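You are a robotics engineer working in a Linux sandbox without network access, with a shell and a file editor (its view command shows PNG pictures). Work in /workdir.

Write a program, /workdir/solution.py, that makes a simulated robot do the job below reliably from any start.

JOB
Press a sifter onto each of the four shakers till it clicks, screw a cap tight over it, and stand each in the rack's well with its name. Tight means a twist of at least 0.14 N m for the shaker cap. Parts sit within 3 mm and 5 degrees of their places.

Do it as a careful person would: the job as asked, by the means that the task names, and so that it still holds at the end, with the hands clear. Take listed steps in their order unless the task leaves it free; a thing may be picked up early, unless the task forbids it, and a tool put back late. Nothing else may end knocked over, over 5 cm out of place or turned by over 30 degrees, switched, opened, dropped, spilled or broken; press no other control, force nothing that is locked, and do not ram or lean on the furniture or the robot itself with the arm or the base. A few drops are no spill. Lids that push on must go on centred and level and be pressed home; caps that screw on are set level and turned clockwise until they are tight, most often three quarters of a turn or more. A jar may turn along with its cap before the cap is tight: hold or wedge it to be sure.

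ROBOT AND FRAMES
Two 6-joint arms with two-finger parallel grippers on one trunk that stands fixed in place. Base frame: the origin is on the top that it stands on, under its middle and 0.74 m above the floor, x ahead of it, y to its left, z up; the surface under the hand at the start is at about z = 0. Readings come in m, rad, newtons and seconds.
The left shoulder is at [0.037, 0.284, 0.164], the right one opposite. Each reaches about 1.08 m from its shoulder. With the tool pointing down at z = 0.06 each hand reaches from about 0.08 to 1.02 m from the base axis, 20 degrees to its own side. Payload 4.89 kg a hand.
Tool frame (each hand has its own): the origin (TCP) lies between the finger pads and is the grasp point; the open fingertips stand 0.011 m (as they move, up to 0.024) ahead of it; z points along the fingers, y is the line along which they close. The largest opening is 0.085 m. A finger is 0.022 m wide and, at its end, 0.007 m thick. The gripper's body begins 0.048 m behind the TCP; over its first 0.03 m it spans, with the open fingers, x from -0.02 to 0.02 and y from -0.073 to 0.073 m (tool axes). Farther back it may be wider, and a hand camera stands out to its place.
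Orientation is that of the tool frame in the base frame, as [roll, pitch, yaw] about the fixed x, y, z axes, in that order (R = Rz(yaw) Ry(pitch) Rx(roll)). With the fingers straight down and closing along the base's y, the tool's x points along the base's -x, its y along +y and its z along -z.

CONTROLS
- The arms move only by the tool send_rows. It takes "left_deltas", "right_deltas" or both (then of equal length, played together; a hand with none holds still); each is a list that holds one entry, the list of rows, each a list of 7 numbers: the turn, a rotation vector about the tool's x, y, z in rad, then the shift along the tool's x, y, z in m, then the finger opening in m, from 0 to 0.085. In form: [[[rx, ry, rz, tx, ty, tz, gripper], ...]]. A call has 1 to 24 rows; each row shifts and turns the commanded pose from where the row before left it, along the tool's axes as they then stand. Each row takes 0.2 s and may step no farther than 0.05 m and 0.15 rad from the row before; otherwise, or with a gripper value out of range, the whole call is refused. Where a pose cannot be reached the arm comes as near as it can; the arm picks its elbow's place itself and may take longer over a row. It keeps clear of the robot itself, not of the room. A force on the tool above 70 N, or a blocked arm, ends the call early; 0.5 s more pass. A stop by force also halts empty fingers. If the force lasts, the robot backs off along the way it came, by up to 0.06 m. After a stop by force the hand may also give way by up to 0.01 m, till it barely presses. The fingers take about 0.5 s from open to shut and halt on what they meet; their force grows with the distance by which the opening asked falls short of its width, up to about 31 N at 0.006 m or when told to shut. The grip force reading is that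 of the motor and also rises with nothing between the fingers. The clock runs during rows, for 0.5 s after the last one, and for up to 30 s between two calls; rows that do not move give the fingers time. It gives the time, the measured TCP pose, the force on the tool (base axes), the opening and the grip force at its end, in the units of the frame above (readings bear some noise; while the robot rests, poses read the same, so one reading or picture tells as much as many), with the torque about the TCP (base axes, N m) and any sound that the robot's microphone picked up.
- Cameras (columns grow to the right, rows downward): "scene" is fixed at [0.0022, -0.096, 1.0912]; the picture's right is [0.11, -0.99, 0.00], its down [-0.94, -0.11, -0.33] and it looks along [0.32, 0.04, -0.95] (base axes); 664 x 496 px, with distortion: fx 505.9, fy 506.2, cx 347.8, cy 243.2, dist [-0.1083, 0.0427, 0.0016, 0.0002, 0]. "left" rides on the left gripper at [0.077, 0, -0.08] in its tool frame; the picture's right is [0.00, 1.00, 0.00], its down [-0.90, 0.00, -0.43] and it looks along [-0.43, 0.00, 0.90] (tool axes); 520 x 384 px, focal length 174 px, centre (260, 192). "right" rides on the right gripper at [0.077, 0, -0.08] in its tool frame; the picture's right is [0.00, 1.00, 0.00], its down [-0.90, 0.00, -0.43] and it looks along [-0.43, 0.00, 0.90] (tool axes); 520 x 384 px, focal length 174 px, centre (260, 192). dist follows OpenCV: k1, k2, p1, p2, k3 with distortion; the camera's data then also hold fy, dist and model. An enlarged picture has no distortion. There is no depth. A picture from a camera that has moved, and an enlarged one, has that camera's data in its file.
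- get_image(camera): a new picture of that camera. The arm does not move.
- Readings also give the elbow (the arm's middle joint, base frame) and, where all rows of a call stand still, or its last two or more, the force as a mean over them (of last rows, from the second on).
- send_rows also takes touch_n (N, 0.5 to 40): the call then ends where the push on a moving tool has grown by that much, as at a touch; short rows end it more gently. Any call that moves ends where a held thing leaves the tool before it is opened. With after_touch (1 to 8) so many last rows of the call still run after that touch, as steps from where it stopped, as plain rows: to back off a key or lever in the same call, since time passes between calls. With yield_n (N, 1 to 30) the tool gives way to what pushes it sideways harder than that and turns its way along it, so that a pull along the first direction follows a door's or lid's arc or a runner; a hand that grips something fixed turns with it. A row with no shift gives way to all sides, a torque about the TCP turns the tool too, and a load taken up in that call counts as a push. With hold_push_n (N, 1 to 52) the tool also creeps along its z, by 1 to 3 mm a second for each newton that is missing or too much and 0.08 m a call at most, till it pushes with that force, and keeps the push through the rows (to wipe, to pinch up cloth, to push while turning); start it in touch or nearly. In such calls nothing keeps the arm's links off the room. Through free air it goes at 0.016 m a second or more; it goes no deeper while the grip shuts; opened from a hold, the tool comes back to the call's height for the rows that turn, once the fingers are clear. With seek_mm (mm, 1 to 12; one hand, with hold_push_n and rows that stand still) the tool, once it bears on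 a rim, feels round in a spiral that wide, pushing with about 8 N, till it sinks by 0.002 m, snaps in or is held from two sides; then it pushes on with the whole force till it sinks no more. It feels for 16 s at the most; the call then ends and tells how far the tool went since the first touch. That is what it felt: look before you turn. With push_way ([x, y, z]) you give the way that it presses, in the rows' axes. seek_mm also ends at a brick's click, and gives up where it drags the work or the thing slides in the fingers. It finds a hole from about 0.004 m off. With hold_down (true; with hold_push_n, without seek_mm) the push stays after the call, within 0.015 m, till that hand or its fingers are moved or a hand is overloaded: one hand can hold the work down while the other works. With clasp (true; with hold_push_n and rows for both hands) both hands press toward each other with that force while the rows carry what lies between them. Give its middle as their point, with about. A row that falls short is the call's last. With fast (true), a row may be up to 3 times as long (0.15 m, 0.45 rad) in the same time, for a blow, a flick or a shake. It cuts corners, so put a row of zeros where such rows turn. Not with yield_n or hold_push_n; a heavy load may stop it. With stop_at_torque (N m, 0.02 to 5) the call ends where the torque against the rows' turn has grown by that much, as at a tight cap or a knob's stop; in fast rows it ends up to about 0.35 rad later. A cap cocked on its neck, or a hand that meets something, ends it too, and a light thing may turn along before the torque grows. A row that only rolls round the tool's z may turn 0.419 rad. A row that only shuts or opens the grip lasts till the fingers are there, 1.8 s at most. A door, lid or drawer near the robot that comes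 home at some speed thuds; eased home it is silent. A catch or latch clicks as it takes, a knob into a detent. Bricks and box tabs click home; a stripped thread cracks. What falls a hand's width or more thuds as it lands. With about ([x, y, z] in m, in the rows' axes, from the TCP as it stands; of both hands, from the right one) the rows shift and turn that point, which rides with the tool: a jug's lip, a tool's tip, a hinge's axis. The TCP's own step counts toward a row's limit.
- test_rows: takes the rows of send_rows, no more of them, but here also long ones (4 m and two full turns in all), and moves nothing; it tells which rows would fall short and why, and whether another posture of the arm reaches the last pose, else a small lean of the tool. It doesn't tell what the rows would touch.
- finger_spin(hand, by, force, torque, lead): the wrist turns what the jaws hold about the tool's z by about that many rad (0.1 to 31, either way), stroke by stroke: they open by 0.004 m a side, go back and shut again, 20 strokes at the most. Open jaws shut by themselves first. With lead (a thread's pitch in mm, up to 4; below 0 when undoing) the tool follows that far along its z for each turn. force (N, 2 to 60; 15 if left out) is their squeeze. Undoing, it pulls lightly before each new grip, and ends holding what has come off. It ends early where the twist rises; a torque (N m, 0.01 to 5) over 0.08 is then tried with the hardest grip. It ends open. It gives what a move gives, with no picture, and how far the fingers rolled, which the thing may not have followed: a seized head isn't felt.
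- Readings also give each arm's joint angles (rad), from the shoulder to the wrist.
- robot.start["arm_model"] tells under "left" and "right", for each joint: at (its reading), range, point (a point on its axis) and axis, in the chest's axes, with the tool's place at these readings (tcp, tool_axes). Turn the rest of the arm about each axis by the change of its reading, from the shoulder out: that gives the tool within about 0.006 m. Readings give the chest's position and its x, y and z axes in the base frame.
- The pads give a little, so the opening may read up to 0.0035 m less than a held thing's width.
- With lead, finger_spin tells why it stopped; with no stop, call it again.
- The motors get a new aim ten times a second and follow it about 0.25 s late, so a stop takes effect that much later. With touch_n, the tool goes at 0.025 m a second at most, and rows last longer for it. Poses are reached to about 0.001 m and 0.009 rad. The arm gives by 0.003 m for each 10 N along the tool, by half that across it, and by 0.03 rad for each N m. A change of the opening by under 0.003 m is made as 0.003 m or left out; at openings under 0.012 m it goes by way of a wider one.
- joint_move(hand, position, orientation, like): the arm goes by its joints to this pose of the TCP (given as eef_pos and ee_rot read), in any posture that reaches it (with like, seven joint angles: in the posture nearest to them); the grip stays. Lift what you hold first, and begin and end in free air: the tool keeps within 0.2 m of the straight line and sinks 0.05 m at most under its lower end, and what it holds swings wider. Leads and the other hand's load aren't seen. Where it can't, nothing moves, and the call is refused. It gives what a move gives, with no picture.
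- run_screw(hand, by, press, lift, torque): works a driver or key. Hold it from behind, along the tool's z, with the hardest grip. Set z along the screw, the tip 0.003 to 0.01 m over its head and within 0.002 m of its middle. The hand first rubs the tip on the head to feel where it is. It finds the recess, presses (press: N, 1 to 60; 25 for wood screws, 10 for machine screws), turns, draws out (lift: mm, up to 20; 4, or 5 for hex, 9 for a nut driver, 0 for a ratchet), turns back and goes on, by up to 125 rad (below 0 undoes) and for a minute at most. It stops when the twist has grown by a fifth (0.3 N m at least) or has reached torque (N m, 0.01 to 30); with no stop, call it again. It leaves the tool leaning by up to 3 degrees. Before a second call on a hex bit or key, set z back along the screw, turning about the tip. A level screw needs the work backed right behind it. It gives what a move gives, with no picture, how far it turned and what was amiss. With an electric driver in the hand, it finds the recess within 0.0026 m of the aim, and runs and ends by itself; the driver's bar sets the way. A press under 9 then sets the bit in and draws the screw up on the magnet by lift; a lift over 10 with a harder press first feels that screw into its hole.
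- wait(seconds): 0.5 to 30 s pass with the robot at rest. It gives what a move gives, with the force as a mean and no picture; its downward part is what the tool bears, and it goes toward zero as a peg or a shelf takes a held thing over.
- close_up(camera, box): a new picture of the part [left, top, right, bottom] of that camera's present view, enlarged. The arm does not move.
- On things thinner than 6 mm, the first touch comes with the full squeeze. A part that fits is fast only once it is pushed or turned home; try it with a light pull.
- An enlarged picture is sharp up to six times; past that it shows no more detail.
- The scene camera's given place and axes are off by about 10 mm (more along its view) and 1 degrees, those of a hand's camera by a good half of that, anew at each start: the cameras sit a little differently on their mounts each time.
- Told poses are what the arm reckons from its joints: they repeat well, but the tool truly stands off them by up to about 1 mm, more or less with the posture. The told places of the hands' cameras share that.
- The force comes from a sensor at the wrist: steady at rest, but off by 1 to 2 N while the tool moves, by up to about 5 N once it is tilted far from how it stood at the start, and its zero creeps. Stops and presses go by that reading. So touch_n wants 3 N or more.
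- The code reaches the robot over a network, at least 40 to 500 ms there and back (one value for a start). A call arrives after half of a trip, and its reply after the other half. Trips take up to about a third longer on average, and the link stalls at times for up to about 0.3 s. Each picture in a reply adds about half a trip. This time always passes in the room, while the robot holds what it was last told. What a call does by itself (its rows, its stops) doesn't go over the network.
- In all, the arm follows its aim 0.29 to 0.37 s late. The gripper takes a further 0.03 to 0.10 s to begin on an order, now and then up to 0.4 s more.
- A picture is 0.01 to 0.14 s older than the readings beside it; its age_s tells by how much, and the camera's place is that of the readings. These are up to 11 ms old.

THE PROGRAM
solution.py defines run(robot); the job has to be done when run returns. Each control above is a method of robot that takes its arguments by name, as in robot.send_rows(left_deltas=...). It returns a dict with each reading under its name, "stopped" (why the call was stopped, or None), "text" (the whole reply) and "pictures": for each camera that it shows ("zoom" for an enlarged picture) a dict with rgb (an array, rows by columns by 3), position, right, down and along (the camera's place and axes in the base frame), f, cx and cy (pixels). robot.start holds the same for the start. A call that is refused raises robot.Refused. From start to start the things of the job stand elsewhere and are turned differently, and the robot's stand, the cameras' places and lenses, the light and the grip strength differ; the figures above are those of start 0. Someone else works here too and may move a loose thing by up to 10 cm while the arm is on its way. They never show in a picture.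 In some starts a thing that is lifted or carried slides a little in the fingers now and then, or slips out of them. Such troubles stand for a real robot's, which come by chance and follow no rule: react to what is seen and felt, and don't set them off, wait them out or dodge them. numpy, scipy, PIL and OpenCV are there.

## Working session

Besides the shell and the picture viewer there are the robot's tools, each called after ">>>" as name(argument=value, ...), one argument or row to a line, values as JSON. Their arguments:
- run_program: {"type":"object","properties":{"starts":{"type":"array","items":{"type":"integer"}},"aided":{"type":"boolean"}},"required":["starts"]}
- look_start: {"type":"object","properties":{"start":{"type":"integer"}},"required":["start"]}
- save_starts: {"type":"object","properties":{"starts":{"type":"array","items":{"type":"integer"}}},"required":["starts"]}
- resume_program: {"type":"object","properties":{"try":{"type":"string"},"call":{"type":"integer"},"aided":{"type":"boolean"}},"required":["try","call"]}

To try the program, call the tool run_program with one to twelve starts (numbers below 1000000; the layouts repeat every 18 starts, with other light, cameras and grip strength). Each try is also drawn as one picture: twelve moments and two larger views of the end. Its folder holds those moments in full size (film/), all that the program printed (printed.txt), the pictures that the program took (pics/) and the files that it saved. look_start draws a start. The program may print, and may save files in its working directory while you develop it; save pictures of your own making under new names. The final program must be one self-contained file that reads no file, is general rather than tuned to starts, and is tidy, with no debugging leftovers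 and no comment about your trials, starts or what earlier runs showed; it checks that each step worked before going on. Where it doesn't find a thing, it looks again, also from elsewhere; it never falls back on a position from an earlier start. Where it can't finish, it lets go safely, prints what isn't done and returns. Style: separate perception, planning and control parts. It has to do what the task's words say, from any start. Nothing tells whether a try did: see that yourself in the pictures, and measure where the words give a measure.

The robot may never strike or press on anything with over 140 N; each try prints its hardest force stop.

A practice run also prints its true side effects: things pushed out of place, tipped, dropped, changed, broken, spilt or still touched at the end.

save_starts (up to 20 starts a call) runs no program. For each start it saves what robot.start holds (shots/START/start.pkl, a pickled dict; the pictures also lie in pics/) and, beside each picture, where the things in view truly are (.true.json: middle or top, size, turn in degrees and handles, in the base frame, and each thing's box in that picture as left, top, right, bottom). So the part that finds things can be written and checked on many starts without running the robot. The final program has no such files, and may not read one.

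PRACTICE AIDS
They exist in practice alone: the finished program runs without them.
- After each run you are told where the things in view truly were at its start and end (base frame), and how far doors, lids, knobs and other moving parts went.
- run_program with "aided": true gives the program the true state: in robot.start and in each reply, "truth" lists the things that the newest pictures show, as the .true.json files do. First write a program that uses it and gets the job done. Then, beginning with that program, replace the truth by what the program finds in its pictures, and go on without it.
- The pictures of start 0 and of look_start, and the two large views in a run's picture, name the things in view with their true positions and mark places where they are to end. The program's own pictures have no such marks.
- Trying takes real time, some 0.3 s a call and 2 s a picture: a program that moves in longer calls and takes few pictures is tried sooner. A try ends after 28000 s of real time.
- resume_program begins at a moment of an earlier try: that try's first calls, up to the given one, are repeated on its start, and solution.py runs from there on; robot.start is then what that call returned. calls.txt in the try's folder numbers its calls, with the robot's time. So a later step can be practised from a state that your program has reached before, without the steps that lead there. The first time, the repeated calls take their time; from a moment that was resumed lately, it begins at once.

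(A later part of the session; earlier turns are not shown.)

```bash
cd /workdir; ls dev; wc -l solution.py
```

```text
axes.pkl
base.py
build.sh
cal.pkl
col.pkl
collect.py
data.py
digest.py
ed.py
exp_common.py
gridview.py
lab.py
mont.py
p0_head.py
p1_model.py
p2a_view.py
p2b_edges.py
p2c_find.py
p3_plan.py
p3b_choose.py
p4_control.py
p4b_eyes.py
p5_job.py
sees.pkl
selfcol.py
shots.py
surveys.py
t_cal.py
t_capdim.py
t_col.py
t_col2.py
t_dbg.py
t_dim.py
t_dir.py
t_disc.py
t_false.py
t_find.py
t_gen.py
t_held.py
t_held2.py
t_hold.py
t_insp.py
t_jars.py
t_meas.py
t_plan.py
t_rack.py
t_racked.py
t_racked2.py
t_roll.py
t_sees.py
t_shift.py
t_side.py
t_survey.py
t_tint.py
t_touch.py
t_why.py
undef.py
v1.py
v2.py
v3.py
v4.py
v5.py
x_first.py
x_flip.py
x_flip2.py
x_guard.py
x_log.py
x_resume.py
x_seek.py
x_sign.py
x_tmp.py
2574 solution.py
```

```bash
cd /workdir; cat dev/p4b_eyes.py
```

```text
# ============================================================================
# Looking
# ============================================================================

TILES = ((0, 0.05, 0.56, 0.61), (0.44, 0.05, 1, 0.61))
STATIONS = ((0.45, 0.38, 0.35, 0), (0.32, 0.40, 0.30, 0.3), (0.27, 0.14, 0.30, 0.3), (0.40, 0.12, 0.35, 0))
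NOOKS = ((0.25, 0.52), (0.45, 0.5), (0.6, 0.35), (0.4, 0.12), (0.2, 0.08), (0.02, 0.17), (0.17, 0.32))
CLEAR_EDGES = {"shaker": 0.25, "sifter": 0.31, "cap": 0.33, "rack": 0.2}


class Eyes:
    """Takes pictures with the hand cameras and measures single things in them."""

    def __init__(self, link, mover):
        self.link, self.mover, self.world = link, mover, mover.planner.world
        self.cameras = {side: Camera() for side in SIDES}
        self.first = {side: (View(link.last["pictures"][side], self.cameras[side], self.body()), arm.pose)
                      for side, arm in mover.arms.items()}

    def body(self):
        return np.vstack([self.mover.planner.body(arm.stance) for arm in self.mover.arms.values()])

    def shot(self, arm, box, near=False):
        """An enlarged picture; if it is of something near, only the hand can be in the way."""
        reply = self.link.call("close_up", camera=arm.side, box=[round(edge) for edge in box])
        body = self.mover.planner.hand(arm.stance) if near else self.body()
        view = View(reply["pictures"]["zoom"], self.cameras[arm.side], body)
        if arm.held:
            hide_part([view], arm.load)
        return view

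    def tiles(self, arm):
        return [self.shot(arm, np.multiply(tile, np.tile(self.first[arm.side][0].size, 2))) for tile in TILES]

    def zoom(self, arm, point, radius, near=True):
        """An enlarged picture of what lies round a point."""
        view, tool = self.first[arm.side]
        point = apply(tool @ np.linalg.inv(arm.pose), point)
        depth = (point - view.eye) @ view.pose[:3, 2]
        half = view.size * np.clip(view.focal * radius / depth / view.size[1], 1 / 12, 1 / 2)
        corner = np.clip(view.project(point) - half, 0, view.size - 2 * half)
        return self.shot(arm, [*corner, *(corner + 2 * half)], near)

    def sees(self, arm, part):
        """The part as a new picture shows it on the table, near where it was; None if it isn't there."""
        view = self.zoom(arm, part.centre, 0.065 if part.kind == "shaker" else 0.05)
        found, strength = inspect(part, view, self.world)
        return found if strength > CLEAR_EDGES[part.kind] else None

    def check_part(self, arm, part):
        """Measure a part on the table afresh; the world takes the result."""
        found = self.sees(arm, part)
        if not found:
            raise Trouble(f"the {part.label} is not where it was")
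        self.world.replace(part, found)
        return found

    def check_held(self, arm):
        """Measure how the held part sits in the fingers."""
        view = self.zoom(arm, arm.load.centre, 0.055 if arm.held.kind == "shaker" else 0.035)
        view.unmask()
        held, strength = measure_held(arm.held, view, arm.pose)
        if strength < CLEAR_EDGES["shaker"]:
            raise Trouble(f"the {held.label} does not sit well in the fingers")
        arm.held = held

    def check_rack(self, arm):
        """Measure the rack afresh; the shakers in its wells follow."""
        world = self.world
        view = self.zoom(arm, apply(world.rack.pose, UP * RACK[2]), 0.12)
        racked = [part for part in world.of_kind("shaker") if world.in_well(part)]
        for part in world.of_kind("shaker"):
            hide_part([view], part)
        pose, strength = fit(SHAPES["rack"], world.rack.pose, [view], leeway(0.004, spin=0.02), 0.008)
        if strength < CLEAR_EDGES["rack"]:
            raise Trouble("the rack is not where it was")
        world.rack.pose = pose
        for part in racked:
            world.replace(part, part.standing(world.well(part.name)))


class Survey:
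    """Looks over the whole table and fills in the world."""

    def __init__(self, eyes, mover, chooser):
        self.eyes, self.mover, self.chooser, self.world = eyes, mover, chooser, eyes.world

    def run(self, shakers, thorough):
        views = self.tour([functools.partial(self.from_station, values) for values in STATIONS])
        for camera in self.eyes.cameras.values():
            if camera.wood is None:
                camera.wood = wood_tone([view for view in views if view.camera is camera])
        if not self.read(views, shakers, False) or thorough:
            views += self.tour([functools.partial(self.into_nook, nook) for nook in NOOKS])
            if not self.read(views, shakers, False) or thorough:
                self.read(views, shakers, True)

    def tour(self, looks):
        views = []
        for arm in self.mover.arms.values():
            for look in looks:
                views += look(arm)
            self.mover.park(arm)
        return views

    def reach(self, arm, pose):
        """Go to a pose if there is one and a way leads to it."""
        try:
            if pose is not None:
                self.mover.go(arm, pose)
        except NoWay:
            return False
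        return pose is not None

    def from_station(self, values, arm):
        return self.eyes.tiles(arm) if self.reach(arm, station(arm.side, *values)) else []

    def into_nook(self, nook, arm):
        point = station(arm.side, *nook, 0)[:3, 3]
        pose = self.chooser.viewpoint(arm.stance, point, 0.24)
        return [self.eyes.zoom(arm, point, 0.16, near=False)] if self.reach(arm, pose) else []

    def over_rack(self, yaw, arm):
        point = apply(self.world.rack.pose, UP * RACK[2])
        pose = self.chooser.viewpoint(arm.stance, point, 0.125, yaw + np.array([0, -0.3, 0.3]), [0])
        return [self.eyes.zoom(arm, point, 0.11, near=False)] if self.reach(arm, pose) else []

    def read(self, views, shakers, thorough):
        """Fill in the world from pictures; True if they show all that the job needs."""
        world = self.world
        if not self.read_fixtures(views):
            return False
        if not world.wells:
            self.calibrate(views)
            self.read_fixtures(views)
            world.wells = name_wells(views, world.rack.pose)
        if not world.wells:
            raise Trouble("the rack's tags do not show clearly")
        world.near, world.far, world.right, world.left = find_table(views) or (world.near, world.far, world.right, world.left)
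        world.boards = find_boards(views)
        held = [arm.held for arm in self.mover.arms.values() if arm.held]
        sought = [shaker for shaker in shakers if all(part.name != shaker.name for part in held)]
        world.parts = find_parts(views, world, sought, thorough)
        world.push_back_walls()
        kinds = [part.kind for part in world.parts + held]
        return kinds.count("shaker") == len(shakers) and all(
            kinds.count(kind) >= sum(kind not in shaker.fitted for shaker in shakers) for kind in RISE)

    def read_fixtures(self, views):
        world = self.world
        for view in views:
            view.unmask()
        leaflet = find_leaflet(views)
        if leaflet:
            world.leaflet = [leaflet]
            for view in views:
                view.hide(leaflet.corners(0.005))
        pose = find_rack(views, world)
        if pose is not None:
            world.rack = Box(fit(SHAPES["rack"], pose, views, leeway(0.005, spin=0.03), 0.01)[0], RACK)
        return pose is not None

    def calibrate(self, views):
        """Find how each camera sits on its mount, from near and far views of the rack."""
        near = self.tour([functools.partial(self.over_rack, yaw) for yaw in (-2.4, -1.2, 0, 1.2, 2.4)])
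        for side, camera in self.eyes.cameras.items():
            misfit = calibrate(camera, [view for view in near + views if view.camera is camera], self.world.rack.pose)
            if misfit > 0.001:
                camera.error = np.zeros(6)
                raise Trouble(f"the {side} camera's pictures of the rack do not agree")
```

```bash
cd /workdir; cat dev/p5_job.py
```

```text
# ============================================================================
# Job
# ============================================================================

ROUNDS = 14
HOVER = 0.155
# Height of a sifter's or cap's lower edge above the shaker's foot when it has found the neck.
SEAT = {"sifter": 0.0742, "cap": 0.0679}
PITCH = 0.0032
CAP_GRIP = 0.003
TIGHT = 0.14
TIGHT_AIM = 0.20
SEAT_STIFFNESS = 0.5


class Handling:
    """Picks parts up and puts them down."""

    def __init__(self, mover, eyes, chooser):
        self.mover, self.eyes, self.chooser, self.world = mover, eyes, chooser, eyes.world

    @property
    def stances(self):
        return [arm.stance for arm in self.mover.arms.values()]

    def best_grasp(self, parts):
        plans = [(self.chooser.grasp(part, self.stances), part) for part in parts]
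        return min((pair for pair in plans if pair[0]), key=lambda pair: pair[0].cost, default=(None, None))

    def get_at(self, parts):
        """The handiest of some parts and its grasp. If there is none, a lying shaker is rolled clear or room is made."""
        for _ in range(8):
            plan, part = self.best_grasp(parts)
            if plan:
                return plan, part
            if parts[0].kind == "shaker" and parts[0].lying and (rolling := self.chooser.rolling(parts[0], self.stances)):
                parts = [self.roll(parts[0], *rolling)]
            elif not self.make_room(parts):
                break
        raise Trouble(f"no hand can get at the {parts[0].label}")

    def roll(self, shaker, way, plan):
        """Roll a lying shaker one stroke under the shut fingertips; gives it as it then lies."""
        arm = self.mover.arms[plan.side]
        with self.chooser.trying(plan.pose):
            arm.grip(0.0)
            self.mover.enter(arm, plan.entry)
            known, shaker = shaker, self.eyes.check_part(arm, shaker)
            if np.linalg.norm(shaker.centre - known.centre) > 0.002:
                return shaker
            arm.line(shifted(plan.pose, UP * 0.008), 0.01, touch_n=GUARD)
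            if not arm.touch(0.016):
                raise Trouble(f"the fingertips did not meet the {shaker.label}")
            arm.send([arm.shift(way * STROKE / 18)] * 18 + [arm.row()] * 2, hold_push_n=5, push_way=(-arm.pose[2, :3]).tolist())
            arm.send([arm.shift(UP * 0.001)] * 8)
            arm.back_out()
        rolled = shaker.moved(frame(position=way * STROKE / 2))
        self.world.replace(shaker, rolled)
        return self.eyes.check_part(arm, rolled)

    def pick(self, parts):
        """Take the handiest of some parts and lift it clear; gives the arm that holds it."""
        plan, part = self.get_at(parts)
        arm = self.mover.arms[plan.side]
        with self.chooser.trying(plan.pose):
            for _ in range(3):
                self.mover.go(arm, plan.entry)
                known, part = part, self.eyes.check_part(arm, part)
                plan = self.chooser.grasp(part, [arm.stance])
                if not plan:
                    raise Trouble(f"the {arm.side} hand can't get at the {part.label}")
                if np.linalg.norm(part.centre - known.centre) < 0.005 and arm.miss(plan.entry)[0] < 0.03:
                    break
            self.mover.enter(arm, plan.entry)
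            arm.grip(plan.gap)
            arm.line(plan.pose, 0.01, touch_n=GUARD)
            arm.settle(plan.pose)
            arm.seize(part)
        self.world.replace(part, None)
        self.lift(arm)
        return arm

    def lift(self, arm):
        clear = self.chooser.planner.way_out(arm.stance, arm.pose, self.mover.other(arm).stance, [self.world.rack])
        arm.retreat = arm.retreat + UP * arm.held.height if clear is None else clear[:3, 3]
        arm.back_out()

    def make_room(self, parts):
        """Move away the nearest thing that may be in the way of one of the parts; True if there was one."""
        def apart(other):
            return min(np.linalg.norm(other.centre - part.centre) for part in parts if part is not other)

        loose = [other for other in self.world.parts if other not in parts and not self.world.in_well(other)]
        for other in sorted(loose, key=apart):
            if apart(other) < 0.2 and self.best_grasp([other])[0]:
                self.put_down(self.pick([other]))
                return True
        return False

    def put_down(self, arm):
        """Set the held part on a free spot; gives it as it then stands or lies."""
        plan = self.chooser.put_down(arm.stance)
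        if not plan:
            raise Trouble(f"there is no place for the {arm.held.label}")
        goal = arm.held.moved(plan.pose)
        with self.chooser.trying(plan.pose):
            self.mover.enter(arm, plan.entry)
            self.eyes.check_held(arm)
            pose = posing(plan.pose, arm.held, goal)
            arm.line(frame(pose[:3, :3], arm.pose[:3, 3]))
            arm.line(shifted(pose, UP * 0.012), 0.01, touch_n=GUARD)
            if not arm.touch(0.024):
                raise Trouble(f"the {arm.held.label} did not meet the table")
        goal = set_down(goal, goal.axis, self.world.ground(goal.centre), goal.centre + UP)
        self.world.replace(None, goal)
        arm.release()
        arm.back_out()
        return goal

    def feel_in(self, arm, mouth, seat, outside):
        """Lower the held part through a mouth till it meets the height of its seat; True if it did.

        Where it lands on the rim instead, the torque hints on which side. The mouth lies toward that side
        if the part goes outside the rim, and away from it if the part goes inside.
        """
        search = Search(mouth)
        for _ in range(10):
            arm.bring(search.best() + UP * 0.003)
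            if arm.sink(seat):
                return True
            place, known, borne = arm.load.foot, arm.held, arm.steady_wrench()
            arm.send([arm.shift(UP * 0.003)] * 2 + [arm.shift(UP * (mouth[2] + 0.004 - place[2]))])
            hint = np.cross(UP, (borne - arm.steady_wrench())[1]) / 0.06
            search.missed(place, (1 if outside else -1) * hint / max(1, np.linalg.norm(hint) / 1.5))
            self.eyes.check_held(arm)
            if np.linalg.norm(arm.held.centre - known.centre) > 0.002 or angle_between(arm.held.axis, known.axis) > 0.04:
                break
            arm.held = known
        return False

    def meet(self, arm, meeting, part):
        """Hold a part out in the air and grip it with the other hand too, as the part that is given; gives that arm."""
        if not meeting:
            raise Trouble("the two hands find no place to meet")
        other, (pose, grip) = self.mover.other(arm), meeting
        goal = arm.held.moved(pose)
        self.mover.go(arm, pose)
        self.eyes.check_held(arm)
        arm.settle(posing(pose, arm.held, goal))
        other.grip(2 * part.radius + RELEASE)
        self.mover.travel(other, shifted(grip, -0.08 * grip[:3, 2]))
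        other.retreat = other.pose[:3, 3]
        other.line(grip, 0.01, touch_n=GUARD)
        other.settle(grip)
        other.seize(part.moved(pose))
        return other

    def turn_over(self, giver):
        """Pass a sifter or cap to the other hand, which takes it from its far side; gives that arm."""
        meeting = self.chooser.handover(giver.stance, self.mover.other(giver).stance)
        taker = self.meet(giver, meeting, giver.held.reversed())
        giver.release()
        taker.back_out()
        return taker

    def fetch(self, parts):
        """Take one of the parts so that it hangs upright, straight under the hand."""
        for _ in range(6):
            arm = self.pick(parts)
            self.eyes.check_held(arm)
            if arm.held.flipped and angle_between(arm.held.axis, -UP) < LEVEL:
                arm = self.turn_over(arm)
                self.eyes.check_held(arm)
            if hangs_well(arm.held):
                return arm
            parts = [self.put_down(arm)]
        raise Trouble(f"the {parts[0].label} can't be taken level")


class Job:
    """The steps of the job, each with its check."""

    def __init__(self, robot):
        self.link, self.world = Link(robot), World()
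        chest = np.array(robot.start["chest position"])
        planner = Planner({side: Kinematics(side, robot.start["arm_model"][side], chest) for side in SIDES}, self.world)
        self.mover, self.chooser = Mover(self.link, planner), Chooser(planner)
        self.eyes = Eyes(self.link, self.mover)
        self.survey = Survey(self.eyes, self.mover, self.chooser)
        self.handling = Handling(self.mover, self.eyes, self.chooser)
        self.shakers = {name: Part("shaker", np.zeros(3), UP, name) for name in COLOURS}
        self.tight, self.tries, self.setbacks = set(), collections.Counter(), 0

    def run(self):
        for arm in self.mover.arms.values():
            arm.retreat = np.maximum(arm.pose[:3, 3], [-np.inf, -np.inf, parking(arm.side)[2, 3]])
        for _ in range(ROUNDS):
            try:
                if self.round():
                    print("Done: all four shakers have their sifters, are capped tight and stand in their wells.")
                    return
            except Trouble as trouble:
                self.setbacks += 1
                print(f"Looking again: {trouble}.")
        self.give_up()

    def round(self):
        """Look over the table and do what is left; True if nothing was."""
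        self.clear_hands()
        self.survey.run(list(self.shakers.values()), thorough=self.setbacks > 2)
        if not self.world.rack:
            raise Trouble("the rack is not in sight")
        for arm in self.mover.arms.values():
            if arm.held:
                self.handling.put_down(arm)
        if not self.unfinished():
            return True
        while waiting := [part for part in self.world.of_kind("shaker") if part.name in self.unfinished()]:
            self.assemble(min(waiting, key=self.urgency))
        return False

    def unfinished(self):
        racked = {part.name for part in self.world.of_kind("shaker") if self.world.in_well(part)}
        return [name for name in self.shakers if name not in racked & self.tight]

    def urgency(self, shaker):
        """First what is begun, then what stands in a shoulder's way, then what is easy; last what keeps failing."""
        plan, _ = self.handling.best_grasp([shaker])
        return (self.tries[shaker.name] // 3, not shaker.fitted, not plan, not self.chooser.planner.hinders(shaker),
                plan.cost if plan else 0)

    def clear_hands(self):
        """After a broken-off step: let go of what only steadies, and get both hands above the things."""
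        arms = sorted(self.mover.arms.values(), key=lambda arm: arm.pose[2, 2], reverse=True)
        if all(arm.held for arm in arms):
            arms[0].release()
        for arm in arms:
            if not arm.held:
                arm.grip(max(arm.opening, 0.06))
            arm.back_out()
        self.mover.park_both()

    def give_up(self):
        try:
            self.clear_hands()
            for arm in self.mover.arms.values():
                if arm.held:
                    self.handling.put_down(arm)
                self.mover.park(arm)
        except Trouble as trouble:
            print(f"Could not tidy up: {trouble}.")
        for name in self.unfinished():
            steps = [f"its {kind} is not on" for kind in RISE if kind not in self.shakers[name].fitted]
            steps += ["its cap is not tight"] * (name not in self.tight)
            print(f"Not done: the {name} shaker: {', '.join(steps) or 'it was not seen in its well'}.")

    def assemble(self, shaker):
        name = shaker.name
        self.tries[name] += 1
        if "cap" in shaker.fitted:
            arm = self.handling.fetch([shaker])
        else:
            self.stand_for_work(shaker)
            if "sifter" not in shaker.fitted:
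                self.press_sifter(name)
            arm = self.start_cap(name)
        if name not in self.tight:
            self.tighten(arm)
        self.stand_in_well(arm)
        self.setbacks = 0

    def stand_for_work(self, shaker):
        for _ in range(4):
            if shaker.axis[2] > math.cos(LEVEL) and self.chooser.can_work_at(shaker.foot, ignore=[shaker]):
                return
            shaker = self.handling.put_down(self.handling.pick([shaker]))
        raise Trouble(f"the {shaker.label} can't be stood up for work")

    def fit_with(self, name, kind):
        """Note that a shaker has got a sifter or a cap; gives the shaker."""
        bare = self.world.shaker(name)
        self.shakers[name] = replace(bare, fitted=(*bare.fitted, kind))
        self.world.replace(bare, self.shakers[name])
        return self.shakers[name]

    def set_on(self, kind, name):
        """Fetch a sifter or cap and lower it level onto a shaker's neck; gives the arm that holds it there."""
        if not self.world.of_kind(kind):
            raise Trouble(f"no {kind} is in sight")
        arm = self.handling.fetch(self.world.of_kind(kind))
        for _ in range(5):
            known = self.world.shaker(name)
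            hover = self.chooser.hover(arm.stance, known.foot + UP * HOVER, 1.0 if kind == "cap" else 0.0)
            if hover is None:
                raise Trouble(f"the {arm.side} hand can't get over the {known.label}")
            self.mover.enter(arm, hover)
            shaker = self.eyes.check_part(arm, known)
            self.eyes.check_held(arm)
            if shaker.tilt > LEVEL:
                raise Trouble(f"the {shaker.label} does not stand level")
            if not hangs_well(arm.held, 2 * LEVEL):
                arm = self.handling.fetch([self.handling.put_down(arm)])
            elif (np.linalg.norm(shaker.centre - known.centre) < 0.008
                    and self.handling.feel_in(arm, shaker.top, shaker.foot[2] + SEAT[kind], outside=True)):
                return arm
        raise Trouble(f"the {kind} does not find the neck of the {name} shaker")

    def press(self, arm, depth):
        """Press down in small steps till a click is heard; True if it was."""
        def clicked():
            return any("snap" in sound or "click" in sound for sound in self.link.sounds)

        self.link.sounds.clear()
        step = arm.shift(-0.0015 * UP)
        for _ in range(round(depth / 0.0015)):
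            arm.send([step, arm.row()])
            if clicked():
                arm.send([step])
                break
        arm.ease_off()
        return clicked()

    def press_sifter(self, name):
        arm = self.set_on("sifter", name)
        clicked = self.press(arm, 0.012)
        sifter = arm.release()
        if not clicked:
            arm.line(frame(arm.pose[:3, :3], self.world.shaker(name).top + UP * (fingertip(0) + 0.012)))
            arm.grip(0.0)
            clicked = arm.touch(0.014) and self.press(arm, 0.012)
        if not clicked:
            raise Trouble(f"the {sifter.label} did not click onto the {name} shaker")
        self.fit_with(name, "sifter")
        arm.back_out()

    def regrip(self, arm):
        """Let go of the cap, wind the wrist back and take the cap again, centred."""
        part = arm.release()
        level = aligning(arm.pose[:3, 2], -UP) @ arm.pose[:3, :3]
        arm.settle(frame(level, part.top + UP * CAP_GRIP))
        arm.roll(-WIND - arm.wound)
        arm.seize(part)

    def start_cap(self, name):
        """Run a cap down its thread, pressing the shaker on the table, and lift the shaker by it."""
        arm = self.set_on("cap", name)
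        bare, start = self.world.shaker(name), arm.load.foot[2]
        arm.screw(WIND - arm.wound, hold_push_n=8)
        capped = self.fit_with(name, "cap")
        self.regrip(arm)
        arm.screw(WIND - arm.wound, hold_push_n=8)
        cap, sunk = arm.held, start - arm.load.foot[2]
        arm.held = replace(capped, centre=cap.top - cap.axis * np.linalg.norm(capped.top - capped.centre), axis=cap.axis)
        self.world.replace(capped, None)
        self.handling.lift(arm)
        if self.eyes.sees(arm, bare):
            arm.held, self.shakers[name] = cap, bare
            raise Trouble(f"the cap did not take on the {bare.label}")
        if sunk < 0.003:
            print(f"The cap of the {bare.label} went down by only {sunk * 1000:.1f} mm on the table.")
        return arm

    def tighten(self, worker):
        """Turn the cap, with the shaker held fast, till the wrist reads more than the twist asked for."""
        name, zero, twists = worker.held.name, worker.wrench[1, 2], [0.0]
        meeting = self.chooser.meeting(worker.stance, self.mover.other(worker).stance)
        holder = self.handling.meet(worker, meeting, worker.held)
        while twists[-1] < TIGHT_AIM and min(twists[-5:]) < TIGHT + 0.02:
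            if len(twists) > 60:
                raise Trouble(f"the cap of the {name} shaker does not get tight")
            if WIND - worker.wound < 0.4:
                self.regrip(worker)
            worker.screw(np.clip((TIGHT_AIM + 0.01 - twists[-1]) / SEAT_STIFFNESS, 0.05, 0.36), PITCH)
            twists.append(worker.wrench[1, 2] - zero)
        worker.screw(0.08)
        self.tight.add(name)
        print(f"The {name} shaker's cap is tight: it took {min(twists[-1], TIGHT_AIM):.2f} N m or more.")
        holder.release()
        self.mover.park(holder)

    def stand_in_well(self, arm):
        name, world = arm.held.name, self.world
        for _ in range(3):
            plan = self.chooser.delivery(arm.stance, standing_poses(arm.held, world.well(name)), [world.rack])
            if not plan:
                raise Trouble(f"the {arm.side} hand can't get at the {name} well")
            self.mover.enter(arm, plan.entry)
            self.eyes.check_rack(arm)
            self.eyes.check_held(arm)
            if self.handling.feel_in(arm, world.well(name) + UP * (RACK[2] - WELL_FLOOR), WELL_FLOOR, outside=False):
                world.replace(None, arm.release().standing(world.well(name)))
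                arm.back_out()
                return
        raise Trouble(f"the {name} shaker does not go into its well")


def run(robot):
    Job(robot).run()
```

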